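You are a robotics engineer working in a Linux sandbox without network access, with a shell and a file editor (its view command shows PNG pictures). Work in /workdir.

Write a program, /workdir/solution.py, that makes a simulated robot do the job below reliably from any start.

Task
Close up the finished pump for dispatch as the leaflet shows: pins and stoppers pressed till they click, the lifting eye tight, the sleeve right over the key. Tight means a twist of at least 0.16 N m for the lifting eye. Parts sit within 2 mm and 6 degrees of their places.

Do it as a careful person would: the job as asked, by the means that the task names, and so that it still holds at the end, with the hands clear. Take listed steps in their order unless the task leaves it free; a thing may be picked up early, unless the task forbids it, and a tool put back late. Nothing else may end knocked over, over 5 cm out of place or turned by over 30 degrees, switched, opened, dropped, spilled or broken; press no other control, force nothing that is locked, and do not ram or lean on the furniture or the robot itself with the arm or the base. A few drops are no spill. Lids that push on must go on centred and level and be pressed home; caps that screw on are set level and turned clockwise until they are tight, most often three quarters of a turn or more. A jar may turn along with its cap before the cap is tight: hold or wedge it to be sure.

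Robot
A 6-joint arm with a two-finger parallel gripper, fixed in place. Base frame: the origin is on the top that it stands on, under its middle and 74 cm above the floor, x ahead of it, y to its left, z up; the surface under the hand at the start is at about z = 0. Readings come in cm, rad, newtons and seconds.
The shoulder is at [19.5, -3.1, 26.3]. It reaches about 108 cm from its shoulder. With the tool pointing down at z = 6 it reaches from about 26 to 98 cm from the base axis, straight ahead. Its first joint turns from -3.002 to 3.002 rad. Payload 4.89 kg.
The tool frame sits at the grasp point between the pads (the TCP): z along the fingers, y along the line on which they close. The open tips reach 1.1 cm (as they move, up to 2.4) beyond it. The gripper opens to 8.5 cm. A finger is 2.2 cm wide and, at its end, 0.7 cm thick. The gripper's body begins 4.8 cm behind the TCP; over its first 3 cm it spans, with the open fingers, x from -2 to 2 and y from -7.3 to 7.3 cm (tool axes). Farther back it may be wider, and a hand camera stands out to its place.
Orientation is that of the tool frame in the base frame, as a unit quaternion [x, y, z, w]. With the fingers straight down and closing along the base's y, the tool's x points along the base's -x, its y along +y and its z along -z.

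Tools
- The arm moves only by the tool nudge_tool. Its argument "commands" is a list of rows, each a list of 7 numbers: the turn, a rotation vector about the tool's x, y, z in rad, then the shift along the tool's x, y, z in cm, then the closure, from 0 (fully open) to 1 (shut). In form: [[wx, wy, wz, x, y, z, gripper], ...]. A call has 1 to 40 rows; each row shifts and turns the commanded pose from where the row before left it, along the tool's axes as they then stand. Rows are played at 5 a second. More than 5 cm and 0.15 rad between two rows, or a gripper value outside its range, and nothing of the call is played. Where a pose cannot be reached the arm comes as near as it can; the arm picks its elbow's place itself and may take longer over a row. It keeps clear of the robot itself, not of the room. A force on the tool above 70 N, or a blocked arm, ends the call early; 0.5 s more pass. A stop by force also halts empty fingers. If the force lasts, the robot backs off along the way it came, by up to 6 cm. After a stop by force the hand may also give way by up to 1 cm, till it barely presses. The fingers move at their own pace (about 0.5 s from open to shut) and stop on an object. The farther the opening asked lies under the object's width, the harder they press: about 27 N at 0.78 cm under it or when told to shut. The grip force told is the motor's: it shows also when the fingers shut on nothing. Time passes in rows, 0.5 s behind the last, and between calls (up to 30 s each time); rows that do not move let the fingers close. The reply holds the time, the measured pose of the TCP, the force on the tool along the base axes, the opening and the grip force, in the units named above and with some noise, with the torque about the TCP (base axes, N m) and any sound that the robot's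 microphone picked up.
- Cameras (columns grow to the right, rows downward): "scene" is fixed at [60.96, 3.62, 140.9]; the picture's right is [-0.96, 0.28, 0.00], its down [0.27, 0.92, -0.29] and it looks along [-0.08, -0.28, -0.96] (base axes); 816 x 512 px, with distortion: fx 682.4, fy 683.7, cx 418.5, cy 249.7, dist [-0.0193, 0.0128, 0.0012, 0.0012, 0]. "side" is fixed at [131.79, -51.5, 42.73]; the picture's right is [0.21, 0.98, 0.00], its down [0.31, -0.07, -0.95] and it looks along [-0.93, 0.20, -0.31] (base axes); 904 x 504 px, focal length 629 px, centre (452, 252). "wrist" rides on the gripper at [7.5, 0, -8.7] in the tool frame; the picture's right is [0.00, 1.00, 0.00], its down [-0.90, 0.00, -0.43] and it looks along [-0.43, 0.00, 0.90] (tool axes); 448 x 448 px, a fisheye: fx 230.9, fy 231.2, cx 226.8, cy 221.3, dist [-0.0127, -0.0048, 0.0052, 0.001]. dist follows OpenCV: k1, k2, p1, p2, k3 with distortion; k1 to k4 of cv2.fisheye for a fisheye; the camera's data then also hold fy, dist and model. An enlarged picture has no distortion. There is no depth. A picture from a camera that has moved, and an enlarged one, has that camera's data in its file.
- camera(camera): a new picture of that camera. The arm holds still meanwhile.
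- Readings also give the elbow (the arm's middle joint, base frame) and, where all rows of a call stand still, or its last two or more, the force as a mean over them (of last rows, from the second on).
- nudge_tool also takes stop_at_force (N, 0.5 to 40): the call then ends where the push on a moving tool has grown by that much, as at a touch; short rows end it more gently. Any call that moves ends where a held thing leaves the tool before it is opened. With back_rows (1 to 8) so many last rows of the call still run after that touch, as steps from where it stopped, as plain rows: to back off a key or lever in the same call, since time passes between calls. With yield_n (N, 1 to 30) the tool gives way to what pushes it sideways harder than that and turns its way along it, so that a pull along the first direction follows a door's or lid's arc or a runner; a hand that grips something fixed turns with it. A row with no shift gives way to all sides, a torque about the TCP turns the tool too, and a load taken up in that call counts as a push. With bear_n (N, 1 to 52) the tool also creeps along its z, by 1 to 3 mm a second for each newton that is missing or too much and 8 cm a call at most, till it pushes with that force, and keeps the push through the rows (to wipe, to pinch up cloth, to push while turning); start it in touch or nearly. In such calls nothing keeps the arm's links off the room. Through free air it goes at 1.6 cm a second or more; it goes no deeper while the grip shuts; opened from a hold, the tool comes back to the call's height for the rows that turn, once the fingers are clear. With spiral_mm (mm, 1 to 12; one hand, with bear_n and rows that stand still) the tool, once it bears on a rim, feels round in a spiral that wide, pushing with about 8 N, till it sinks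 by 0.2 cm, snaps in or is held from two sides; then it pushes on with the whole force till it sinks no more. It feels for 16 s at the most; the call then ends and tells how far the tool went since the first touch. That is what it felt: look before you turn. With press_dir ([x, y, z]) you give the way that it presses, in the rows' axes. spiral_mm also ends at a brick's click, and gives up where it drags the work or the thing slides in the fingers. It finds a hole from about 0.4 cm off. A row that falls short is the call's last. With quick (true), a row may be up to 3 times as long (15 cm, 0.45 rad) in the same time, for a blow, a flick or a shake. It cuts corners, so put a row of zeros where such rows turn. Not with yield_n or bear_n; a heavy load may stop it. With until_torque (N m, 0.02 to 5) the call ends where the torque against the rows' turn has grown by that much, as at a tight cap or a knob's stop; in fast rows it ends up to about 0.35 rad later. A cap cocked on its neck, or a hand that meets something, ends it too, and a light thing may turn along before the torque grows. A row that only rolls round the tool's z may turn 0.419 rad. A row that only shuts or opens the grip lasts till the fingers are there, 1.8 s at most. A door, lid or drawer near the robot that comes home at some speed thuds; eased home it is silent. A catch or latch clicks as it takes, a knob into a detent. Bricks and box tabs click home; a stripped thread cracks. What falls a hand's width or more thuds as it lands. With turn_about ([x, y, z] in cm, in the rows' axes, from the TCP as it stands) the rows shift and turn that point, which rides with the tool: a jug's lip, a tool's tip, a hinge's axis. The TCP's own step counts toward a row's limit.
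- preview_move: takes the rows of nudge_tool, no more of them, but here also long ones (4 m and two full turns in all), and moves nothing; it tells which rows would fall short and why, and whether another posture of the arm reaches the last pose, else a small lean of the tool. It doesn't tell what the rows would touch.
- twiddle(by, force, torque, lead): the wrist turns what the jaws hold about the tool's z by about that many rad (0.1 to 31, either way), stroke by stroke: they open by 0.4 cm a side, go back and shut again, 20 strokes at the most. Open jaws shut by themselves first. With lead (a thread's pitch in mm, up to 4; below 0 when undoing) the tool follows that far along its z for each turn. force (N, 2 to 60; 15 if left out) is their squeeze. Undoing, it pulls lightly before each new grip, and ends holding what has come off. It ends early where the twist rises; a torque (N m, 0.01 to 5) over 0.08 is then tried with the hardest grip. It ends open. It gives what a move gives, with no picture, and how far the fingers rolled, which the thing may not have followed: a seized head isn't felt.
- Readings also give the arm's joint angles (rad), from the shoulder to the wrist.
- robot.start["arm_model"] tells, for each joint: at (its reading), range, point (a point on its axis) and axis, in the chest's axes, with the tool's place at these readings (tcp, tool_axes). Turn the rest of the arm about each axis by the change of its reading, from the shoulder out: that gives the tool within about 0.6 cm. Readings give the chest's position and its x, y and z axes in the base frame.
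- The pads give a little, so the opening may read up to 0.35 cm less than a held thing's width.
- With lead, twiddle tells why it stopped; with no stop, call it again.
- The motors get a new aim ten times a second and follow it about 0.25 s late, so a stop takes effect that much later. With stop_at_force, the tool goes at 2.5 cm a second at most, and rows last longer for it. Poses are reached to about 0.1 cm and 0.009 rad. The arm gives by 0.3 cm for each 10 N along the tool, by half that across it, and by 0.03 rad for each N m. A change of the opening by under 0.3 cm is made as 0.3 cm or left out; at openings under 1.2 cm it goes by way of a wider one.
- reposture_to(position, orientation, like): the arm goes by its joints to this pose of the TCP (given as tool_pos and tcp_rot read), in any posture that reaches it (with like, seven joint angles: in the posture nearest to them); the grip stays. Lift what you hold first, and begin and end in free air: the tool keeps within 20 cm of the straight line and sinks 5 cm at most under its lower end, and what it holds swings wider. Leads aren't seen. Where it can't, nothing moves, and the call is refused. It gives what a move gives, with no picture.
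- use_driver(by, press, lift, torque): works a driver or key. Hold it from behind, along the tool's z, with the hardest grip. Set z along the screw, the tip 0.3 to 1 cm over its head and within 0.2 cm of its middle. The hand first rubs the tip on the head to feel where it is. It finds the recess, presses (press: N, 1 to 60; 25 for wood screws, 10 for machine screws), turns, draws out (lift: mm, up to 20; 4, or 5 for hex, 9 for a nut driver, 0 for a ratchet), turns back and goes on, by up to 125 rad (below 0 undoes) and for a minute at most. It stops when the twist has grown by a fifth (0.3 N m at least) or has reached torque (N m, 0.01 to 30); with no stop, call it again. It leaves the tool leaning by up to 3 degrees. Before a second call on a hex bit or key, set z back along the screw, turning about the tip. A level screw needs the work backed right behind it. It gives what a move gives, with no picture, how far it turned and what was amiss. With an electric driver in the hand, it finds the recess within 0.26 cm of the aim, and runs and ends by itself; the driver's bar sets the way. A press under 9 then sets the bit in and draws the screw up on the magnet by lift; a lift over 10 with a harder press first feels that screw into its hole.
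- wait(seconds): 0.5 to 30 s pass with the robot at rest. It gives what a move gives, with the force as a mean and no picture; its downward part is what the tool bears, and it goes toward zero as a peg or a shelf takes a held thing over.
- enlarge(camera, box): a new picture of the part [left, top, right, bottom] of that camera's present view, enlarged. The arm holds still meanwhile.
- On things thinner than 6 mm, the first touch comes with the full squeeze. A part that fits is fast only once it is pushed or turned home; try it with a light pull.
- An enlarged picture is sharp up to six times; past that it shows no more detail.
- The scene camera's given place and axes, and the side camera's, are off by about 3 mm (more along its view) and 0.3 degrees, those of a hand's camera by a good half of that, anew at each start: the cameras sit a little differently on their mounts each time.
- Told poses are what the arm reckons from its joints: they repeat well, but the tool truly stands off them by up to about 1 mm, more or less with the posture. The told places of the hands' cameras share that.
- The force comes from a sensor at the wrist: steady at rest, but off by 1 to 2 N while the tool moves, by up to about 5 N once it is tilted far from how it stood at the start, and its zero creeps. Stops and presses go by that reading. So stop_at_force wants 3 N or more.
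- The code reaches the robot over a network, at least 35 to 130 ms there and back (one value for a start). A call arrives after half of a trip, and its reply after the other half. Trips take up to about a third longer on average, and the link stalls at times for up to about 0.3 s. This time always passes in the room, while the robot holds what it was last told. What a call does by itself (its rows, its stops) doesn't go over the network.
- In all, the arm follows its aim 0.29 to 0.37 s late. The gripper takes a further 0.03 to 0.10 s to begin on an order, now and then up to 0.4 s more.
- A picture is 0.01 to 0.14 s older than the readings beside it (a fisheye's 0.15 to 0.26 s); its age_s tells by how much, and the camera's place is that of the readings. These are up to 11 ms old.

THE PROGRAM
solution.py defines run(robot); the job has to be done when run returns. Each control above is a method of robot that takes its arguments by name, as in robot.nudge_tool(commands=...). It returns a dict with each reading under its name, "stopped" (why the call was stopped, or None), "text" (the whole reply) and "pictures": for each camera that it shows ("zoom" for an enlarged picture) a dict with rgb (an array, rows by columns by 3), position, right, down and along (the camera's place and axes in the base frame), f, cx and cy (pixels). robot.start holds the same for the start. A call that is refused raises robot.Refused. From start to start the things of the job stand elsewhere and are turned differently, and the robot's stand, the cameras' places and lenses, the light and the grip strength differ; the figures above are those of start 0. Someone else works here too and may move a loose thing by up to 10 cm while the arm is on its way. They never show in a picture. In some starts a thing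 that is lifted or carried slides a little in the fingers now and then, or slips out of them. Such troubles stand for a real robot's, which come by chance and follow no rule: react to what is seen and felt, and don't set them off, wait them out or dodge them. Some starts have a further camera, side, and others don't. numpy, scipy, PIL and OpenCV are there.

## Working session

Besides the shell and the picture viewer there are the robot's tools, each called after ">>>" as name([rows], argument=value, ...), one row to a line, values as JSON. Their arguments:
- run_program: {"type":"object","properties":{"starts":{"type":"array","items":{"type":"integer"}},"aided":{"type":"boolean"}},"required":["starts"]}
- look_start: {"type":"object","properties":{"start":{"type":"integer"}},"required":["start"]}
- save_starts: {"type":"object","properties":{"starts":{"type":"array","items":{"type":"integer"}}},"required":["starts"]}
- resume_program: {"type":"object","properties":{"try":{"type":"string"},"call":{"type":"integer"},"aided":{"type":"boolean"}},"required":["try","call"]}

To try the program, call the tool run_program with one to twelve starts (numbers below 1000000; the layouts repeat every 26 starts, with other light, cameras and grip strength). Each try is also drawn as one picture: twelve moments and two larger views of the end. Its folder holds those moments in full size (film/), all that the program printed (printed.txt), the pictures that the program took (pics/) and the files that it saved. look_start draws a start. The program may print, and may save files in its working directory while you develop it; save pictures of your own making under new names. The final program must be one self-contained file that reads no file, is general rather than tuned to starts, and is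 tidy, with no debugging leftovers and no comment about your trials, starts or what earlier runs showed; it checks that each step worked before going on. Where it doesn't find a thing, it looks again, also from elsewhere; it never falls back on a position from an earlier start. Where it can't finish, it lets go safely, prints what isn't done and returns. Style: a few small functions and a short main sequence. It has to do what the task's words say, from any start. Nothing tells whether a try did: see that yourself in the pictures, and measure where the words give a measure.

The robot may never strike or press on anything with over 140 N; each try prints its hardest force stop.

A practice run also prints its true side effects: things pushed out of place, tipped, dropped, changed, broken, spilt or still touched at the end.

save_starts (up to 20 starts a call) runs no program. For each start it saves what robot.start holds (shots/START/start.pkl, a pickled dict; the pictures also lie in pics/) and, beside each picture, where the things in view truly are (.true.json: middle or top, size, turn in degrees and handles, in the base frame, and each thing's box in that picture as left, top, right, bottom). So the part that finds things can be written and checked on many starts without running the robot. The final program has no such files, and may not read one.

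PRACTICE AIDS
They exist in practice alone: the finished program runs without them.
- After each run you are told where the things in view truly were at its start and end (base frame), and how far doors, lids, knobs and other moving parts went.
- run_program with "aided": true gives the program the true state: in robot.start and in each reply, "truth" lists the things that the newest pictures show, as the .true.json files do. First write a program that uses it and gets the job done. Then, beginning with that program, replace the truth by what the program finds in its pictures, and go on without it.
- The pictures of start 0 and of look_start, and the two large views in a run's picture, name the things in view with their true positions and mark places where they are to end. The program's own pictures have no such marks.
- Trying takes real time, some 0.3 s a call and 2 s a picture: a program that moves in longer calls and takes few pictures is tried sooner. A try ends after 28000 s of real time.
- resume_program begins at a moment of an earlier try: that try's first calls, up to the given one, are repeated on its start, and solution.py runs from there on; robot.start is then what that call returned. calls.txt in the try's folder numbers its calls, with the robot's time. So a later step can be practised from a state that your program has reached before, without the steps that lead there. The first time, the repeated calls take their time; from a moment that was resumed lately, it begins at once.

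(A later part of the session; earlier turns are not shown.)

```bash
cd /workdir && cat src/f_parts.py src/g_plan.py
```

```text
# ---------------------------------------------------------------- how the parts lie and are handled

@dataclass(eq=False)
class Hold:
    """A way to take a part: the point between the pads and the lines along which they may close."""
    height: float                 # of that point, on the part's z
    axes: list
    width: float
    bite: float                   # how far the pads reach down past that point
    soft: bool = False
    risk: float = 0.0             # a cost for taking it so
    firm: bool = True             # false if it only serves to bring the part within better reach
    under: bool = False           # true if the fingers come from the part's underside

    @property
    def wide(self):
        return self.width + (0.5 if self.soft else 0.9)

    @property
    def shut(self):
        return 0.7 * self.width if self.soft else self.width - 0.8

    @property
    def gripped(self):
        """The opening while the part is held."""
        return self.shut if self.soft else self.width


@dataclass
class Kind:
    cue: callable                 # what gives it away in a picture
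    sure: float                   # the least match that counts as a sighting
    rests: list                   # turns in which it can lie on the bench, the handiest first
    fold: int = 1                 # how often it looks the same in a turn about its z
    holds: list = ()
    perches: list = ()            # (holder, place) where it may stand ready
    entry: float = 0.0            # how deep it goes into its seat
    caught: float = 0.0           # within this distance from home it has passed the seat's rim
    rim: float = 0.0              # how high the seat's surroundings stand
    short: tuple = (0, 0)         # how far from home it may be let go: least, most
    push: float = 0.0             # the force with which the fingers set it in
    leans: list = ()              # turns in which it may be let go, to tip over into a handier rest


ROUND = 24
UPRIGHT, LYING, UPTURNED = 0 * Y, PI / 2 * Y, PI * Y
ALL_ROUND = list(spins(ROUND)[:, :3, 1])


def slanted(axes, degrees):
    """These axes, raised and lowered toward the part's z."""
    angle = math.radians(degrees)
    return [math.cos(angle) * axis + side * math.sin(angle) * Z for axis in axes for side in (-1, 1)]


def seal_kind(width, perch):
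    holds = [Hold(0.25, ALL_ROUND, width, bite, soft=True, risk=risk) for bite, risk in ((0.55, 0), (0.15, 8))]
    return Kind(DARK, 0.7, [UPRIGHT], ROUND, holds, [('rest', (perch, 0, 1.4))],
                entry=0.5, caught=0.5, rim=0.5, short=(0.5, 1.15))


def cover_kind(spigot, lean):
    holds = [Hold(1.4, ALL_ROUND, 2, 0.65), Hold(-0.4, [Y, -Y], spigot, 0.3, firm=False, under=True)]
    return Kind(RED, 0.65, [UPRIGHT, math.radians(lean) * Y, UPTURNED], 2, holds,
                entry=0.8, caught=0.3, push=8, leans=[PI / 3 * Y])


KINDS = {
    'rest': Kind(BLUE, 0.5, [UPRIGHT]),
    'rack': Kind(BLUE, 0.5, [UPRIGHT]),
    'large cover': cover_kind(3.4, 139.4),
    'small cover': cover_kind(2, 128.3),
    'sleeve': Kind(ORANGE, 0.55, [LYING, UPRIGHT], 8,
                   [Hold(3.15, ALL_ROUND[::3], 5, 1), Hold(3.15, [Z, -Z], 6.3, 0.5, firm=False)],
                   entry=5.9, caught=0.5, push=8),
    'stopper': Kind(YELLOW, 0.55, [UPRIGHT, LYING, UPTURNED], ROUND, [Hold(0.8, ALL_ROUND, 1.96, 0.55)],
                    entry=0.8, caught=0.62, short=(0, 0.45), push=10, leans=[2 * PI / 3 * Y]),
    'eye': Kind(PALE, 0.42, [math.radians(102) * Y], 2,
                [Hold(3.3, [X, -X], 0.88, 1), Hold(2.2, [Y, -Y], 3.8, 0.6),
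                 Hold(2.2, slanted([Y, -Y], 25), 3.8, 0.6, firm=False),
                 Hold(1.4, [Z, -Z, *slanted([Y, -Y], 70)], 5.3, 0.6, firm=False)],
                [('rack', (5.7, 0, 2.2))], entry=1.3, caught=1.15, short=(0.8, 1)),
    'pin': Kind(PALE, 0.42, [LYING], ROUND,
                [Hold(0.65, ALL_ROUND, 1.4, 0.5), Hold(0.9, ALL_ROUND, 1.4, 0.5, risk=1),
                 Hold(0.6, slanted(ALL_ROUND, 22), 1.6, 0.5, risk=1, firm=False),
                 Hold(-0.2, [Z, -Z, *slanted(ALL_ROUND, 70)], 2.85, 0.5, firm=False)],
                [('rack', (*hole, 2.1)) for hole in RACK_HOLES], entry=1.6, caught=0.95, short=(0, 0.85), push=10),
    'large seal': seal_kind(4.8, -5.2),
    'small seal': seal_kind(3.4, 1.2),
    'key': Kind(DARK, 0.55, [UPRIGHT, PI / 2 * X], 2, [Hold(0.7, [Y, -Y], 1, 0.2), Hold(0.7, [X, -X], 4, 0.3)],
                [('rest', (6.2, 0, 1.4))], entry=0.45, caught=0.2, rim=0.4, short=(0, 0.1), push=10,
                leans=[PI / 6 * X]),
}


def resting(name, turn):
    """The pose of a part that lies on the bench, turned so, with its middle over the origin."""
    shape, turned = SHAPES[name], pose(turn=turn)
    middle = apply(turned, shape.centre[None])[0]
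    return pose((-middle[0], -middle[1], -apply(turned, shape.corners)[:, 2].min())) @ turned


def ways_to_lie(name, turns):
    return [resting(name, turn) @ spin for turn in turns for spin in spins(KINDS[name].fold if turn.any() else 1)]


def settled(part):
    """The part as it comes to lie when it is let go on the bench, tipping as little as it can."""
    lies = spins(72)[:, None] @ np.array(ways_to_lie(part.name, KINDS[part.name].rests))
    lies = lies.reshape(-1, 4, 4)
    return part.at(pose(part.centre * (1, 1, 0)) @ lies[norm((lies - part.pose)[:, :3, :3], axis=(1, 2)).argmin()])


@dataclass(eq=False)
class Seat:
    """Where a part belongs, in the pump's frame, and in how many turns about z it fits there."""
    name: str
    pose: np.ndarray
    fold: int


SEATS = [
    Seat('large seal', pose((LARGE_PORT, 0, TOP - 0.5)), ROUND),
    Seat('small seal', pose((SMALL_PORT, 0, TOP - 0.5)), ROUND),
    Seat('large cover', pose((LARGE_PORT, 0, TOP)), 2),
    Seat('small cover', pose((SMALL_PORT, 0, TOP)), 2),
    *(Seat('pin', pose((*hole, TOP + 0.5)), ROUND) for hole in PIN_HOLES),
    *(Seat('stopper', pose((*hole, TOP - 0.1)), ROUND) for hole in STOPPER_HOLES),
    Seat('eye', pose((BOSS, 0, TOP)), ROUND),
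    Seat('key', pose((KEYWAY, 0, 7.3)), 2),
    Seat('sleeve', pose((-9.95, 0, 6.2), -PI / 2 * Y), 8),
]


# ---------------------------------------------------------------- choosing grasps

TILTS = np.radians([0, 15, -15, 30, -30, 38, -38, 45, -45, 53, -53, 60, -60])
LEVEL = 0.22                      # how far from level the fingers may close
LOOKOUT = 2.0                     # how far before its seat a part is looked at


@dataclass
class Plan:
    """How to take a part, and the pose to bring it to."""
    hold: Hold
    grip: np.ndarray              # the tool in the part's frame
    goal: np.ndarray
    cost: float
    seated: bool                  # false if the part is only laid down for a better grasp


def grasps(part, holds):
    """Every (hold, tool pose) that closes level on the part, with the pads just deep enough."""
    for hold, tilt in itertools.product(holds, TILTS):
        ground = part.pose @ pose(turn=UPTURNED) if hold.under else pose()
        lie = inv(ground) @ part.pose
        point = apply(lie, hold.height * Z[None])[0]
        sin, cos = math.sin(abs(tilt)), math.cos(tilt)
        behind = hold.bite * sin / cos
        before = min(hold.bite * cos / max(sin, 1e-6), 2.2 / cos - behind)
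        slopes = abs(np.array(hold.axes) @ part.pose[2, :3])
        for axis in np.array(hold.axes)[slopes < min(LEVEL, slopes.min() + 0.05)]:
            across = unit(lie[:3, :3] @ axis * (1, 1, 0))
            ahead = math.copysign(1, tilt) * np.cross(across, Z)
            z = sin * ahead - cos * Z
            tip = point - hold.bite * Z - (before - behind) / 2 * ahead + 1.1 * (cos * ahead + sin * Z)
            yield hold, ground @ frame(np.cross(across, z), z, tip - tip_reach(hold.width) * z)


def is_on_pump(part):
    return part.centre[2] > 5


def way_out(part):
    """The shift that takes a part clear of where it lies."""
    return pose(part.pose[:3, 2] * (KINDS[part.name].entry + LOOKOUT) if is_on_pump(part) else 3.5 * Z)


def hover(tools, share=1.0):
    """Tool poses drawn back and up from a part, without bringing a finger nearer to it."""
    back = share * (3 * tools[..., 2, :3] * (1, 0, 1) - 4 * Z)
    result = tools.copy()
    result[..., :3, 3] = apply(tools, back[..., None, :])[..., 0, :]
    return result


def pad_corners(tool, width):
    return apply(tool, np.array([(x, 0, tip_reach(width)) for x in (-1.1, 1.1)]))


def shortfall(name, hold, grip):
    """How far from home the part stands when the pads come down to its seat's rim."""
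    kind = KINDS[name]
    return max(kind.short[0], kind.rim + 0.1 - pad_corners(grip, hold.gripped)[:, 2].min())


def sight_cost(tools, place, things):
    """A cost for each tool pose whose camera can't see the place."""
    eyes = (tools @ HAND_CAMERA)[:, None, :3, 3]
    rays = place + unit(eyes - place) * np.arange(3, 20, 0.8)[:, None]
    return 3.0 * (distances(things, rays, 1).min(1) < 0.9)


def visit_cost(tools, hold, place, things, more=()):
    """The cost of coming to each tool pose with the fingers open, and of leaving it."""
    hand = hand_balls(hold.wide)
    cost = crowding(tools, hand, things) + 0.8 * np.arccos(-tools[:, 2, 2].clip(-1, 1)) ** 2
    for station in (hover(tools), hover(tools, 0.3), raised(tools, 3), *more):
        open_ = np.isfinite(cost)
        cost[open_] += 0.2 * crowding(station[open_], hand, things)
    return cost + sight_cost(hover(tools), place, things)


def ranked_grasps(part, holds, things, shunned=()):
    """The grasps that can be taken as (cost, hold, grip), the cheapest first."""
    ranked = []
    for hold, group in itertools.groupby(grasps(part, holds), lambda grasp: grasp[0]):
        tools = np.array([tool for _, tool in group])
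        costs = visit_cost(tools, hold, part.centre, things, [way_out(part) @ tools]) + hold.risk
        hand = hand_balls(hold.wide)
        costs[(distances([part], apply(tools, hand[:, :3]), 5) < hand[:, 3] - 0.05).any(1)] = np.inf
        if hold.soft:
            costs += 3 * crowding(raised(tools, 0.1), hand_balls(hold.shut), things)
        for bad, turn in itertools.product(shunned, spins(2)):
            costs += 6 * np.exp(-norm(tools - bad @ turn, axis=(1, 2)) / 0.7)
        ranked += [(cost, hold, inv(part.pose) @ tool) for cost, tool in zip(costs, tools) if cost < np.inf]
    return sorted(ranked, key=lambda grasp: grasp[0])


def best_way_in(name, hold, grip, goals, things):
    """Of the part's alike poses in its seat, the cheapest for this grip: (cost, pose)."""
    kind, short = KINDS[name], shortfall(name, hold, grip)
    if short > kind.short[1] + 1e-6:
        return np.inf, None
    ends, midway, before = (goals @ pose(out * Z) @ grip
                            for out in (short, kind.entry / 2 + 1, kind.entry + LOOKOUT))
    costs = visit_cost(ends, hold, goals[0, :3, 3], things, [midway, before]) + 0.5 * short
    return costs.min(), goals[costs.argmin()]


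def direct_plan(part, goals, things, shunned=()):
    """The cheapest way to carry the part straight into its seat, if there is one."""
    best, holds = None, [hold for hold in KINDS[part.name].holds if hold.firm]
    for cost, hold, grip in ranked_grasps(part, holds, things, shunned)[:40]:
        if best and cost >= best.cost - 0.3:
            break
        more, goal = best_way_in(part.name, hold, grip, goals, things)
        if cost + more < (best.cost if best else np.inf):
            best = Plan(hold, grip, goal, cost + more, True)
    return best


def ways_down(lies, hold, grip, spots, things):
    """Ways to lay a held part on the bench in one of these lies, as (cost, pose), the cheapest first."""
    lies = [lie for lie in lies if abs((lie @ grip)[2, 1]) < LEVEL and (lie @ grip)[2, 2] < -0.45]
    ways = []
    for spot, lie in itertools.product(spots, lies):
        drop = max(0, 0.1 - pad_corners(lie @ grip, hold.gripped)[:, 2].min())
        if drop < 0.7:
            goals = pose(spot) @ spins(12) @ lie
            ways += zip(visit_cost(raised(goals @ grip, drop), hold, spot + Z, things) + 2 * drop, goals)
    return sorted((way for way in ways if way[0] < np.inf), key=lambda way: way[0])


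def detour_plan(part, goals, things, spots, shunned=()):
    """A way to lay the part down so that it can go to its seat from there, or at least lies better."""
    kind, makeshift = KINDS[part.name], None
    ranked = ranked_grasps(part, kind.holds, things, shunned)
    for turn in sorted([*kind.rests, *kind.leans], key=lambda turn: norm(turn - kind.rests[0])):
        lies = ways_to_lie(part.name, [turn])
        options = ((cost, hold, grip, ways_down(lies, hold, grip, spots, things)) for cost, hold, grip in ranked)
        for cost, hold, grip, ways in itertools.islice((option for option in options if option[3]), 12):
            outcomes = [(3 + cost + more, lie, settled(part.at(lie))) for more, lie in ways[:24:2]]
            plans = [Plan(hold, grip, lie, price + onward.cost, False) for price, lie, laid in outcomes
                     if (onward := direct_plan(laid, goals, things))]
            if plans:
                return min(plans, key=lambda plan: plan.cost)
            if makeshift is None:
                price, lie, _ = max(outcomes, key=lambda outcome: len(ranked_grasps(outcome[2], kind.holds, things)))
                makeshift = Plan(hold, grip, lie, 30 + price, False)
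    return makeshift
```

```bash
cd /workdir && cat src/h_find.py
```

```text
# ---------------------------------------------------------------- finding things

WANTED = ['rest', 'rack', *(seat.name for seat in SEATS)]
WORK_AREA = 55                    # how far from the pump things are looked for


@dataclass
class Bench:
    """What is known to stand on the bench."""
    pump: Thing
    fixed: list = field(default_factory=list)
    loose: list = field(default_factory=list)
    fitted: list = field(default_factory=list)        # parts in their seats, in the pump's frame
    ground: list = field(default_factory=list)        # places where the bench has borne something

    def assembly(self):
        return [self.pump, *(part.at(self.pump.pose @ part.pose) for part in self.fitted)]

    def things(self, but=None):
        return [STAND, *self.assembly(), *self.fixed, *(t for t in self.loose if t is not but)]

    def lacks(self, name):
        return sum(thing.name == name for thing in self.loose + self.fitted) < WANTED.count(name)

    def is_free(self, place):
        parts = [thing for thing in self.loose if KINDS[thing.name].holds]
        return all(norm(part.centre - place) > min(2.5, 0.7 * part.shape.radius) for part in parts)


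def bearing(place):
    return math.atan2(place[1] - SHOULDER[1], place[0] - SHOULDER[0])


def stand_by(arm, angle, things):
    """Takes the hand high up, toward this bearing."""
    arm.travel(links(np.array([[np.clip(angle, -1.8, 1.8), 0, 1.5, 1.5, PI / 2, 0]]))[0][0], things)


def find_pump(arm):
    shape, ahead = SHAPES['pump'], bearing(arm.pose[:3, 3])
    for swing in (0, 1, -1):
        if swing:
            stand_by(arm, ahead + swing, [STAND])
        picture = arm.scene_picture()
        for spot in spots(picture, shape, detailed, TOP)[:25]:
            guesses = [Thing('pump', shape, pose(spot * (1, 1, 0)) @ spin) for spin in spins(90)]
            score, pump = best_of(guesses, picture, 9)
            if score > 0.45:
                return pump
    raise Setback('the pump is not in sight')


def viewpoints(place, back, things, tilts=(0, 0.4, -0.4, 0.8)):
    """Tool poses that point at the place from so far back, and the cost of each."""
    tools = np.array([pose(place) @ spins(12) @ pose(turn=(PI + tilt) * Y) @ pose(-back * Z) for tilt in tilts])
    tools = tools.reshape(-1, 4, 4)
    costs = crowding(tools, hand_balls(8.5), things) + crowding(raised(tools, -3), hand_balls(8.5), things)
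    return tools, costs + sight_cost(tools, place, things) + 2 + 2 * tools[:, 2, 2]


def go_and_look(arm, place, back, things, tilts=(0, 0.4, -0.4, 0.8), earlier=()):
    """Points the hand at the place, from another side than in the earlier pictures, if it can."""
    tools, costs = viewpoints(place, back, things, tilts)
    costs += 0.03 * norm(tools - arm.pose, axis=(1, 2))
    for picture in earlier:
        apart = unit((tools @ HAND_CAMERA)[:, :3, 3] - place) - unit(picture.eye - place)
        costs += 3 * np.exp(-(norm(apart, axis=1) / 0.5) ** 2)
    if costs.min() < np.inf:
        arm.travel(tools[costs.argmin()], things)
    return costs.min() < np.inf


def reconcile(rough, sightings):
    """The pump's pose, and the camera's error on its mount, that explain these (picture, pump) best."""
    slack = np.array([1, 1, 0.05, 0.001, 0.001, 0.03, 0.2, 0.2, 0.2, 0.004, 0.004, 0.004])
    points = np.array([(x, y, TOP) for x in range(-8, 16, 2) for y in (-4, 0, 4)])

    def poses(amounts):
        shift, turn, camera_shift, camera_turn = np.split(amounts * slack, 4)
        return rough.pose @ pose(shift, turn), pose(camera_shift, camera_turn)

    def misses(amounts):
        (pump_pose, mount), rows = poses(amounts), [amounts]
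        for picture, pump in sightings:
            seen = apply(pump.pose, points)
            drawn = apply(picture.pose @ inv(picture.pose @ mount) @ pump_pose, points)
            miss = (picture.project(drawn) - picture.project(seen))[picture.shows(seen)]
            rows.append(miss.ravel() / picture.pixels_per_cm(seen.mean(0)) / (0.02 * len(miss) ** 0.5))
        return np.concatenate(rows)

    return poses(least_squares(misses, np.zeros(12)).x)


def calibrate(arm, bench):
    """Looks at the pump from several sides, which tells its pose and how both cameras sit."""
    pictures, sightings, rough, arm.mount_error = [], [], bench.pump, pose()
    for x, back, tilts in ((2, 20, [0]), (SMALL_PORT, 9, [0]), (LARGE_PORT, 9, [0]), (SMALL_PORT, 10, [0.5, -0.5]),
                           (LARGE_PORT, 10, [0.5, -0.5]), (BOSS, 8, [0])):
        place = apply(rough.pose, np.array([(x, 0, TOP)]))[0]
        if go_and_look(arm, place, back, bench.things(), tilts, pictures):
            pictures.append(arm.hand_picture(place, 0.45 * back + 4))
            pump = best_of([rough], pictures[-1], 2.5)[1]
            score, pump = refined(pump, pictures[-1], pose(place), [0.3, 0.3, 0.3, 0.005, 0.005, 0.02], 0.4)
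            sightings += [(pictures[-1], pump)] if score > 0.4 else []
    if len(sightings) < 3:
        raise Setback('the pump is not where the scene camera shows it')
    pump_pose, arm.mount_error = reconcile(rough, sightings)
    bench.pump, arm.scene_error = rough.at(pump_pose), pump_pose @ inv(rough.pose) @ arm.scene_error


def find_leaflet(pump, picture):
    """The leaflet, which stands alongside the pump: (match, thing)."""
    guesses = [Thing('leaflet', SHAPES['leaflet'], pump.pose @ side @ pose((x, y, 0), turn * Z))
               for side in spins(2) for x in (-12, -4, 4, 12) for y in (18, 26, 34, 42)
               for turn in np.linspace(-0.48, 0.48, 17)]
    return best_of(guesses, picture, 5.5)


def find_bins(bench, picture):
    """Boxes round the tall blue things."""
    ticks = np.arange(-90, 90)
    cells = np.stack(np.meshgrid(ticks, ticks, [0]), -1)[:, :, 0]
    ground = apply(bench.pump.pose, cells)
    blue = cv2.morphologyEx(BLUE(picture, 1).astype(np.uint8), cv2.MORPH_CLOSE, np.ones((7, 7)))
    tall = np.min([cv2.remap(blue, picture.project(ground + z * Z).astype(np.float32), None,
                             cv2.INTER_NEAREST, borderMode=cv2.BORDER_REPLICATE) for z in (1, 12)], 0)
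    tall *= picture.shows(ground + Z) & (distances([bench.pump, *bench.loose], ground + Z, 4) > 3)
    for x, y, wide, deep, area in cv2.connectedComponentsWithStats(tall)[2][1:]:
        if area > 50:
            shape = Shape(1, plain=[Block(wide / 2 + 1, deep / 2 + 1, 1, 0, 14)])
            yield Thing('bin', shape, bench.pump.pose @ pose(cells[y, x] + (wide / 2, deep / 2, 0)))


def turned(thing, angle):
    return thing.at(pose(thing.centre, angle * Z) @ pose(-thing.centre) @ thing.pose)


def turned_about(thing):
    """The thing, turned on the spot in each way that looks different."""
    fold = KINDS[thing.name].fold if abs(thing.pose[2, 2]) > 0.99 else 1
    count = 2 * math.ceil(thing.shape.radius / thing.shape.grain)
    return [turned(thing, 2 * PI * i / count) for i in range(1 if fold == ROUND else count // fold)]


def sightings(name, picture, bench):
    """Where things of this name seem to be, as (match, thing): on their holders, then on the bench."""
    kind, shape, known = KINDS[name], SHAPES[name], bench.things()
    perched = [Thing(name, shape, holder.pose @ pose(place))
               for holder in bench.loose for holder_name, place in kind.perches if holder.name == holder_name]
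    yield [best_of(turned_about(thing), picture, 0.4, known) for thing in perched]
    places = spots(picture, shape, kind.cue, 1)
    places = places[~picture.hidden(places * (1, 1, 0.2), known)]
    yield [best_of([guess for turn in kind.rests for guess in turned_about(
        Thing(name, shape, pose(place * (1, 1, 0)) @ resting(name, turn)))], picture, 0.7 * shape.radius, known)
        for place in places if norm(place - bench.pump.centre) < WORK_AREA and bench.is_free(place)]


def confirm(rough, picture, bench):
    """Adds the thing to the bench if this closer picture bears it out, either way round."""
    known, guesses = bench.things(), turned_about(rough)
    thing = best_of(guesses, picture, 0.6, known)[1]
    score, thing = surest(best_of([way], picture, 0, known) for way in (thing, turned(thing, PI)))
    note('confirm', thing.name, score, thing.centre, thing=thing)  #DEV
    if score > KINDS[thing.name].sure:
        bench.loose.append(thing)
        bench.ground.append(thing.centre[:2])


def views(arm, bench):
    """Ever more views of the bench as (camera, place, reach): the scene camera's, then the hand's."""
    places = apply(bench.pump.pose, np.array(sorted(grid(WORK_AREA, 24), key=lambda p: abs(p) @ (1, 3, 0))))
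    for side in (1.3, -1.3):
        stand_by(arm, bearing(bench.pump.centre) + side, bench.things())
        yield arm.scene_picture, places[0], 1000
        yield from [(arm.scene_picture, thing.centre, thing.shape.radius + 1)
                    for thing in bench.loose if not KINDS[thing.name].holds]
        yield from [(arm.scene_picture, place, 20) for place in places]
    for place in places:
        if go_and_look(arm, place, 26, bench.things()):
            yield arm.hand_picture, place, 17


def survey(arm, bench):
    """Finds the holders, and all the parts that aren't fitted yet, afresh."""
    bench.loose = []
    for camera, place, reach in views(arm, bench):
        picture = camera(place, reach)
        for name in KINDS:
            sharp = SHAPES[name].grain * picture.pixels_per_cm(place) > 0.6
            batches = sightings(name, picture, bench)
            while sharp and bench.lacks(name) and (batch := next(batches, None)) is not None:
                for score, rough in sorted(batch, key=lambda sighting: -sighting[0]):
                    if score > 0.75 * KINDS[name].sure and bench.lacks(name) and bench.is_free(rough.centre):
                        confirm(rough, camera(rough.centre, rough.shape.radius + 1), bench)
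        if not any(map(bench.lacks, KINDS)):
            return


def find_mouth(arm, bench, sleeve):
    """Looks at one end of the sleeve, to make sure which is the open one."""
    tools, costs = viewpoints(sleeve.centre, 10, bench.things())
    facing = unit((tools @ HAND_CAMERA)[:, :3, 3] - sleeve.centre) @ sleeve.pose[:3, 2]
    best = np.argmin(costs - 8 * abs(facing).clip(0, 0.7))
    if costs[best] == np.inf:
        return
    arm.travel(tools[best], bench.things())
    picture, others = arm.hand_picture(sleeve.centre, 5.5), bench.things(but=sleeve)
    end_for_end = pose(2 * sleeve.shape.centre, PI * Y)
    open_toward = sleeve.at(sleeve.pose @ end_for_end) if facing[best] > 0 else sleeve
    score, open_toward = best_of([open_toward], picture, 0.6, others)
    note('mouth', score, match(Thing('mouth', MOUTH, open_toward.pose), picture, others), facing[best], thing=open_toward, tool=arm.pose, w=arm.opening)  #DEV
    if score < 0.8 * KINDS['sleeve'].sure:
        raise Setback('the sleeve is not where it was')
    is_open = match(Thing('mouth', MOUTH, open_toward.pose), picture, others) > 0.4
    sleeve.pose = open_toward.pose if is_open else open_toward.pose @ end_for_end


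def take_stock(arm):
    """Learns where everything stands."""
    bench = Bench(find_pump(arm))
    sighted = []
    for side in (1.3, -1.3):
        stand_by(arm, bearing(bench.pump.centre) + side, bench.things())
        picture = arm.scene_picture()
        sighted.append((*find_leaflet(bench.pump, picture), picture))
        if sighted[-1][0] > 0.4:
            break
    score, leaflet, picture = surest(sighted)
    note('leaflet', score, leaflet.pose[:3, 3], thing=leaflet)  #DEV
    bench.fixed = [leaflet]
    calibrate(arm, bench)
    leaflet.pose = arm.scene_error @ leaflet.pose
    note('pump', bench.pump.pose[:3, 3], arm.mount_error[:3, 3], pump=bench.pump, mount=arm.mount_error, scene=arm.scene_error)  #DEV
    survey(arm, bench)
    bench.fixed += find_bins(bench, picture)
    return bench
```

```bash
cd /workdir && cat src/i_skills.py
```

```text
# ---------------------------------------------------------------- looking at a seat

def pump_shift(bench, picture, place, screens):
    """How the pump appears moved near the place in this picture, through the arm's small errors."""
    slack = [0.1, 0.1, 0.1, 0.002, 0.002, 0.005]
    return align(bench.assembly(), [picture], pose(place), slack, 0.3, screens)


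def part_at(bench, seat):
    """The seat's part, as it would sit there."""
    return Thing(seat.name, SHAPES[seat.name], bench.pump.pose @ seat.pose)


def seal_in_view(home, pictures):
    """The seal in its port or on the port's rim; None if the port's blue ledge lies bare."""
    radius, overhang = home.shape.blocks[0].half_x + 0.1, 0
    rim = apply(home.pose @ spins(48), np.array([(radius, -0.01, 0.5), (radius, 0.01, 0.5)]))
    for picture in pictures:
        edges = nearest_edges(picture, picture.project(rim), 0.5 * picture.pixels_per_cm(home.centre))[0]
        beyond = norm((picture.place_of(edges, rim[0, 0, 2]) - home.centre)[:, :2], axis=1) - radius
        overhang = max(overhang, np.percentile(beyond, 90))
    face, flange = (apply(home.pose, circle(radius + more, 0.45)) for more in (-0.4, 0.25))
    tint = np.mean([picture.blueness(face) - picture.blueness(flange) for picture in pictures])
    for back, picture in ((2, pictures[0]), (0, pictures[1])): note('examine', home.name, overhang, tint, thing=home, camera=picture.pose, back=back, screens=picture.screens[0].pose, w=5)  #DEV
    if overhang > 0.11:
        return best_of([home.at(home.pose @ pose(0.35 * Z))], pictures[0], radius)[1]
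    return home if tint < 0.11 else None


def part_in_view(home, pictures, others):
    """The part in its seat or just above it; None if there is none."""
    kind, grain, fits = KINDS[home.name], home.shape.grain, []
    for out in np.linspace(0, kind.entry, 1 + math.ceil(kind.entry / 0.6)):
        guesses = [home.at(home.pose @ pose(out * Z) @ way)
                   for way in spins(48)[:1 if kind.fold == ROUND else 48 // kind.fold]]
        part = search(guesses, pictures[0], grid(0.7 if out else 0.2, grain), 0.6 * grain, others)
        part.pose = align([part], pictures, part.pose, [0.15, 0.15, 0.3, 0.05, 0.05, 0.1], 0.35, others) @ part.pose
        fits.append((np.mean([match(part, picture, others) for picture in pictures]), part))
    score, part = surest(fits)
    for back, picture in ((2, pictures[0]), (0, pictures[1])): note('examine', home.name, score, match(part, picture, others), np.array([f[0] for f in fits]), (inv(home.pose) @ part.pose)[:3, 3], turn_between(home.pose, part.pose), thing=part, camera=picture.pose, back=back, screens=picture.screens[0].pose, w=1)  #DEV
    return part if score > kind.sure and (inv(home.pose) @ part.pose)[2, 3] > -0.25 else None


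def examine(arm, bench, seat):
    """The part that lies in or on the seat, as seen from two sides; None if there is none."""
    home, pictures = part_at(bench, seat), []
    for _ in range(2):
        go_and_look(arm, home.centre, 6 + home.shape.radius, [*bench.things(), home], earlier=pictures)
        picture = arm.hand_picture(home.centre, home.shape.radius + 2.5)
        picture.pose = inv(pump_shift(bench, picture, home.centre, [home])) @ picture.pose
        pictures.append(picture)
    return seal_in_view(home, pictures) if 'seal' in seat.name else part_in_view(home, pictures, bench.assembly())


def misfit(bench, seat, part):
    """How far the part is off its seat: sideways, outward, and in its turn."""
    home = part_at(bench, seat)
    offset = (part.centre - home.centre) @ home.pose[:3, :3]
    turns = np.array([turn_between(home.pose @ spin, part.pose) for spin in spins(seat.fold)])
    return norm(offset[:2]), offset[2], norm(turns * (1, 1, seat.fold < ROUND), axis=1).min()


def is_home(bench, seat, part):
    return part is not None and np.all(np.less(misfit(bench, seat, part), (0.25, 0.2, 0.11)))


def is_started(bench, seat, part):
    """Whether the part has found its seat, and only has to be nudged, pressed or screwed home."""
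    limits = (2 if 'seal' in seat.name else 0.3, KINDS[seat.name].caught + 0.1, 0.2)
    return part is not None and seat.name in FASTENERS and np.all(np.less(misfit(bench, seat, part), limits))


# ---------------------------------------------------------------- fetching a part

def free_spots(bench, part):
    """A few places on the bench, within easy reach, with much room round them."""
    places = apply(bench.pump.pose, grid(WORK_AREA, 2)) * (1, 1, 0)
    hull = cv2.convexHull(np.float32(bench.ground))
    inside = np.array([cv2.pointPolygonTest(hull, (x, y), True) for x, y, _ in places])
    room = np.minimum(distances(bench.things(but=part), places + 0.3 * Z, 10), inside + part.shape.radius + 2)
    merit = room - 0.25 * (abs(norm((places - SHOULDER)[:, :2], axis=1) - 60) - 12).clip(0)
    merit[(room < part.shape.radius + 1) | (inside < 0)] = -np.inf
    chosen = []
    while merit.max() > -np.inf and len(chosen) < 4:
        chosen.append(places[merit.argmax()])
        merit[norm(places - chosen[-1], axis=1) < 8] = -np.inf
    return chosen


def choose(bench, seat, shunned):
    """The part that is easiest to bring to this seat, or that is in its way, and the plan for it."""
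    goals = bench.pump.pose @ seat.pose @ spins(seat.fold)
    parts = [part for part in bench.loose if part.name == seat.name]
    parts = list(filter(is_on_pump, parts)) or parts
    options = [(part, direct_plan(part, goals, bench.things(but=part), shunned)) for part in parts]
    if not any(plan and plan.cost < 7 + plan.hold.risk for _, plan in options):
        options += [(part, detour_plan(part, goals, bench.things(but=part), free_spots(bench, part), shunned))
                    for part in parts]
    options = [(part, plan) for part, plan in options if plan]
    if not options:
        raise Setback(f'no {seat.name} is to be had')
    return min(options, key=lambda option: option[1].cost)


def in_fingers(arm, part, hold, grip):
    """The part in the tool's frame, once the fingers have centred it and perhaps squashed it."""
    held = part.at(inv(arm.pose) @ part.pose)
    held.pose[1, 3] = inv(grip)[1, 3]
    if hold.soft:
        held.shape = seal_shape(hold.width / 2, (arm.opening + 0.15) / hold.width)
        held.pose = frame(unit(np.cross(Y, held.pose[:3, 2])), held.pose[:3, 2], held.pose[:3, 3])
    return held


def pick_up(arm, bench, part, plan):
    arm.grip(plan.hold.wide)
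    arm.travel(hover(part.pose @ plan.grip), bench.things())
    picture = arm.hand_picture(part.centre, part.shape.radius + 1.2)
    score, seen = best_of([part], picture, 0.6, bench.things(but=part))
    note('hover', part.name, score, seen.centre - part.centre, thing=seen, tool=arm.pose, w=arm.opening)  #DEV
    if score < 0.8 * KINDS[part.name].sure:
        raise Setback(f'the {part.name} is not where it was')
    tool = seen.pose @ plan.grip
    arm.settle(hover(tool, 0.25))
    if arm.feel(tool, 5, 0.2) < 0.2:
        arm.grip(plan.hold.shut)
        arm.held, arm.hold = in_fingers(arm, seen, plan.hold, plan.grip), plan.hold
    note('gripped', arm.opening, arm.squeeze, plan.hold.width, (inv(tool) @ arm.pose)[:3, 3], bool(arm.held))  #DEV
    if not arm.is_holding():
        let_go(arm, plan.hold)
        raise Setback(f'the fingers missed the {part.name}')
    bench.loose.remove(part)
    arm.hand_picture(seen.centre, part.shape.radius + 3); note('ref', part.name, thing=arm.held.at(arm.pose @ arm.held.pose), tool=arm.pose, w=arm.opening)  #DEV
    arm.move(way_out(part) @ arm.pose)


def let_go(arm, hold):
    """Opens the fingers and draws back."""
    arm.held = None
    arm.grip(hold.wide)
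    arm.move(hover(arm.pose))


def check_grip(arm):
    if not arm.is_holding():
        raise Setback(f'the {arm.held.name} slipped out of the fingers')


def lay_down(arm, bench, lie):
    part, tool = Thing(arm.held.name, SHAPES[arm.held.name], lie), lie @ inv(arm.held.pose)
    tool = raised(tool, max(0, 0.1 - pad_corners(tool, arm.hold.gripped)[:, 2].min()))
    arm.travel(raised(tool, 3), bench.things())
    check_grip(arm)
    arm.move(raised(tool, 1.5))
    arm.feel(tool, 4)
    let_go(arm, arm.hold)
    bench.loose.append(settled(part))


def put_aside(arm, bench):
    """Lays the held part on a free spot, tilted as little as its lie on the bench allows."""
    grip, name = inv(arm.held.pose), arm.held.name
    upright = resting(name, turn_between(pose(), pose(turn=PI * Y) @ arm.held.pose))
    for lies in (ways_to_lie(name, KINDS[name].rests), [upright]):
        ways = ways_down(lies, arm.hold, grip, free_spots(bench, arm.held), bench.things())
        if ways:
            return lay_down(arm, bench, ways[0][1])
    raise Setback(f'there is no room to put the {name} down')


def fetch(arm, bench, seat, shunned):
    """Gets a part for the seat into the hand, by way of a better place if need be; returns its goal."""
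    for _ in range(5):
        for part in bench.loose:
            if part.name == seat.name == 'sleeve' and not is_on_pump(part):
                find_mouth(arm, bench, part)
        part, plan = choose(bench, seat, shunned)
        note('PLAN', seat.name, plan.cost, plan.seated, part.centre, 'width', plan.hold.width, 'tilts', np.degrees(np.arccos(-np.array([(part.pose @ plan.grip)[2, 2], (plan.goal @ plan.grip)[2, 2]]).clip(-1, 1))).round())  #DEV
        shunned.append(part.pose @ plan.grip)
        pick_up(arm, bench, part, plan)
        if plan.seated:
            return plan.goal
        lay_down(arm, bench, plan.goal)
    raise Setback(f'the {seat.name} does not come to lie well')


# ---------------------------------------------------------------- fitting a part

def find_in_hand(arm, picture, screens):
    """The held part as the picture shows it: as it was gripped, unless it has plainly slid."""
    part, grain = arm.held.at(arm.pose @ arm.held.pose), arm.held.shape.grain
    pads = arm.pose @ pose((tip_reach(arm.opening) - 0.5) * Z)
    score, steady = refined(part, picture, pads, [0.2, 0.1, 0.05, 0.02, 0.03, 0.04], 0.35, screens)
    guesses = [steady.at(pads @ pose(turn=angle * Y) @ inv(pads) @ steady.pose) for angle in np.linspace(-0.6, 0.6, 9)]
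    slid = search(guesses, picture, grid(1, grain) @ pads[:3, [0, 2, 1]].T, 0.6 * grain, screens)
    better, slid = refined(slid, picture, pads, [0.2, 0.03, 0.2, 0.02, 0.15, 0.04], 0.2, screens)
    note('hand', part.name, score, (inv(pads) @ steady.pose @ inv(part.pose) @ pads)[:3, 3], turn_between(pads, steady.pose @ inv(part.pose) @ pads), 'SLID' if better > score + 0.1 else 'slid', better, (inv(pads) @ slid.pose @ inv(part.pose) @ pads)[:3, 3], turn_between(pads, slid.pose @ inv(part.pose) @ pads), arm.squeeze, thing=steady, held=arm.held, tool=arm.pose, w=arm.opening)  #DEV
    return steady


def line_up(arm, bench, goal):
    """Looks at the held part before its seat: corrects its pose in the hand and returns the seat's."""
    arm.travel(goal @ pose((KINDS[arm.held.name].entry + LOOKOUT) * Z) @ inv(arm.held.pose), bench.things())
    check_grip(arm)
    part = arm.held.at(arm.pose @ arm.held.pose)
    picture = arm.hand_picture((part.centre + goal[:3, 3]) / 2, part.shape.radius + 3)
    part = find_in_hand(arm, picture, bench.assembly())
    arm.held.pose = inv(arm.pose) @ part.pose
    note('pump', (pump_shift(bench, picture, goal[:3, 3], [part]) @ goal)[:3, 3] - goal[:3, 3])  #DEV
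    return pump_shift(bench, picture, goal[:3, 3], [part]) @ goal


def try_in(arm, goal):
    """Feels the held part into its seat, as far as the fingers can take it; returns whether it went."""
    kind, grip, inward = KINDS[arm.held.name], inv(arm.held.pose), -goal[:3, 2]
    short = shortfall(arm.held.name, arm.hold, grip)

    def is_in():
        note('in', (inv(goal) @ arm.pose @ arm.held.pose)[:3, 3], short, arm.force, bool(arm.stopped), arm.clicks, arm.squeeze)  #DEV
        check_grip(arm)
        *aside, out = (inv(goal) @ arm.pose @ arm.held.pose)[:3, 3]
        return norm(aside) < 0.5 and out < max(kind.caught, short + 0.15)

    if short > kind.short[1] + 0.3:
        raise Setback(f'the {arm.held.name} has slid too far in the fingers')
    arm.settle(goal @ pose((kind.entry + 0.6) * Z) @ grip)
    arm.feel(goal @ pose((short - GIVE * kind.push) * Z) @ grip, max(4, kind.push))
    if kind.push and not is_in():
        arm.bear(inward, kind.push, 3, spiral_mm=4)
        note('SPIRAL', arm.text[-130:])  #DEV
    if is_in() and kind.push and short < 0.1:
        arm.bear(inward, kind.push, 12, yield_n=2)
    if is_in():
        return True
    arm.move(goal @ pose((kind.entry + LOOKOUT) * Z) @ grip)
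    return False


def set_in(arm, bench, goal):
    if not any(try_in(arm, line_up(arm, bench, goal)) for _ in range(3)):
        raise Setback(f'the {arm.held.name} does not go in')
    let_go(arm, arm.hold)


def centre_seal(arm, bench, seat):
    """Nudges a seal that has stayed on its port's rim to the middle, from two sides in turn."""
    if not is_started(bench, seat, seal := examine(arm, bench, seat)) or is_home(bench, seat, seal):
        return seal
    home, hold = part_at(bench, seat), KINDS[seat.name].holds[1]
    tools = np.array([tool for _, tool in grasps(home.at(home.pose @ pose(0.5 * Z)), [hold])])
    costs, way = visit_cost(tools, hold, home.centre, bench.things()), unit((seal.centre - home.centre) * (1, 1, 0))
    for _ in range(2):
        tool = tools[np.argmin(costs - 10 * abs(tools[:, :3, 1] @ way))]
        arm.grip(hold.width + 2.6)
        arm.travel(raised(tool, 2), bench.things())
        arm.feel(tool, 4)
        arm.grip(hold.width - 0.15)
        let_go(arm, hold)
        way = tool[:3, 0]
    return examine(arm, bench, seat)


def press(arm, bench, seat):
    """Presses a pin or a stopper with the shut fingertips until it clicks home."""
    part = part_at(bench, seat)
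    top = apply(part.pose, part.shape.corners.max(0) * Z[None])[0]
    tools, _ = viewpoints(top, tip_reach(0), bench.things(), [0, 0.25, -0.25])
    tools = np.array([raised(tool, 1.1 * abs(tool[2, 0])) for tool in tools])
    costs = crowding(raised(tools, 0.1), hand_balls(0), bench.things()) + crowding(hover(tools), hand_balls(0), [])
    tool = tools[np.argmin(costs + 20 * abs(tools[:, 2, 0]) + 0.2 * norm(tools - arm.pose, axis=(1, 2)))]
    arm.grip(0)
    arm.travel(raised(tool, 3), [*bench.things(), part])
    arm.settle(raised(tool, 1.5))
    for force in (26, 38):
        out = arm.feel(raised(tool, -GIVE * force - 0.4), force) - GIVE * force - 0.4
        note('press', out, arm.force, bool(arm.stopped), arm.clicks, abs(tool[2, 0]))  #DEV
        if out < 0.2:
            break
    arm.move(raised(tool, 3))
    if out >= 0.2:
        raise Setback(f'the {seat.name} sticks before it clicks')
    return examine(arm, bench, seat)


def screw_in(arm, bench, seat):
    """Turns the eye, half a turn at a time, until it is tight."""
    eye = examine(arm, bench, seat)
    if not is_started(bench, seat, eye):
        raise Setback('the eye does not stand in its hole')
    home = part_at(bench, seat)
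    across = eye.pose[:3, 0] @ home.pose[:3, :2]
    eye.pose = home.pose @ pose(misfit(bench, seat, eye)[1] * Z, math.atan2(across[1], across[0]) * Z)
    tool = next(tool for _, tool in grasps(eye, KINDS['eye'].holds[:1]))
    roll = joints(tool)[0, 5]
    start = (roll + PI / 2) % PI - PI / 2             # the wrist's angle at which the first stroke begins
    tool = tool @ pose(turn=(start - roll) * Z)
    arm.grip(5.2)
    arm.travel(raised(tool, 4), [*bench.things(), eye])
    for _ in range(24):
        arm.settle(tool)
        arm.grip(0)
        rows = math.ceil((PI / 2 - start) / 0.085)
        arm.send([(0, 0, (PI / 2 - start) / rows, 0, 0, 0)] * rows, bear_n=3, until_torque=0.25)
        note('stroke', arm.pose[:3, 3], arm.opening, arm.force, arm.torque, (arm.stopped or '')[:50])  #DEV
        arm.aim, tight = arm.pose, 'torque' in (arm.stopped or '')
        tool = raised(tool, arm.pose[2, 3] - tool[2, 3]) @ pose(turn=(-PI / 2 - start) * Z)
        start = -PI / 2
        arm.grip(5.2)
        if tight:
            arm.move(raised(arm.pose, 4))
            return examine(arm, bench, seat)
        arm.move(tool @ pose(turn=PI / 2 * Z))
    raise Setback('the eye does not get tight')


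FASTENERS = {'large seal': centre_seal, 'small seal': centre_seal, 'pin': press, 'stopper': press, 'eye': screw_in}


# ---------------------------------------------------------------- the job

def free_hand(arm, bench):
    if arm.is_holding():
        put_aside(arm, bench)
    arm.held = None


def regroup(arm, bench, seat):
    """After a setback: frees the hand and looks for the parts anew; returns the one at the seat, if any."""
    free_hand(arm, bench)
    bench.loose = [thing for thing in bench.loose if not is_on_pump(thing)]
    part = examine(arm, bench, seat)
    if part is None:
        survey(arm, bench)
    return part


def fill(arm, bench, seat):
    """Fills one seat, trying anew where something goes wrong."""
    shunned, fastened = [], False
    for attempt in range(12):
        try:
            part = regroup(arm, bench, seat) if attempt else None
            if not is_home(bench, seat, part) and (fastened or not is_started(bench, seat, part)):
                fastened = False
                bench.loose += [part] if part else []
                set_in(arm, bench, fetch(arm, bench, seat, shunned))
            fastened = True
            part = FASTENERS.get(seat.name, examine)(arm, bench, seat)
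            if not is_home(bench, seat, part):
                raise Setback(f'the {seat.name} does not sit right')
            bench.fitted.append(part.at(inv(bench.pump.pose) @ part.pose))
            return True
        except (Setback, arm.robot.Refused) as trouble:
            print(f'{seat.name}: {trouble}')
    return False


def run(robot):
    arm, bench, todo = Arm(robot), None, list(SEATS)
    try:
        bench = take_stock(arm)
        while todo and fill(arm, bench, todo[0]):
            todo.pop(0)
        free_hand(arm, bench)
        stand_by(arm, bearing(bench.pump.centre) + 1, bench.things())
    except (Setback, robot.Refused) as trouble:
        print(trouble)
    print('Not fitted: ' + ', '.join(seat.name for seat in todo) if todo else 'The pump is closed up.')
```

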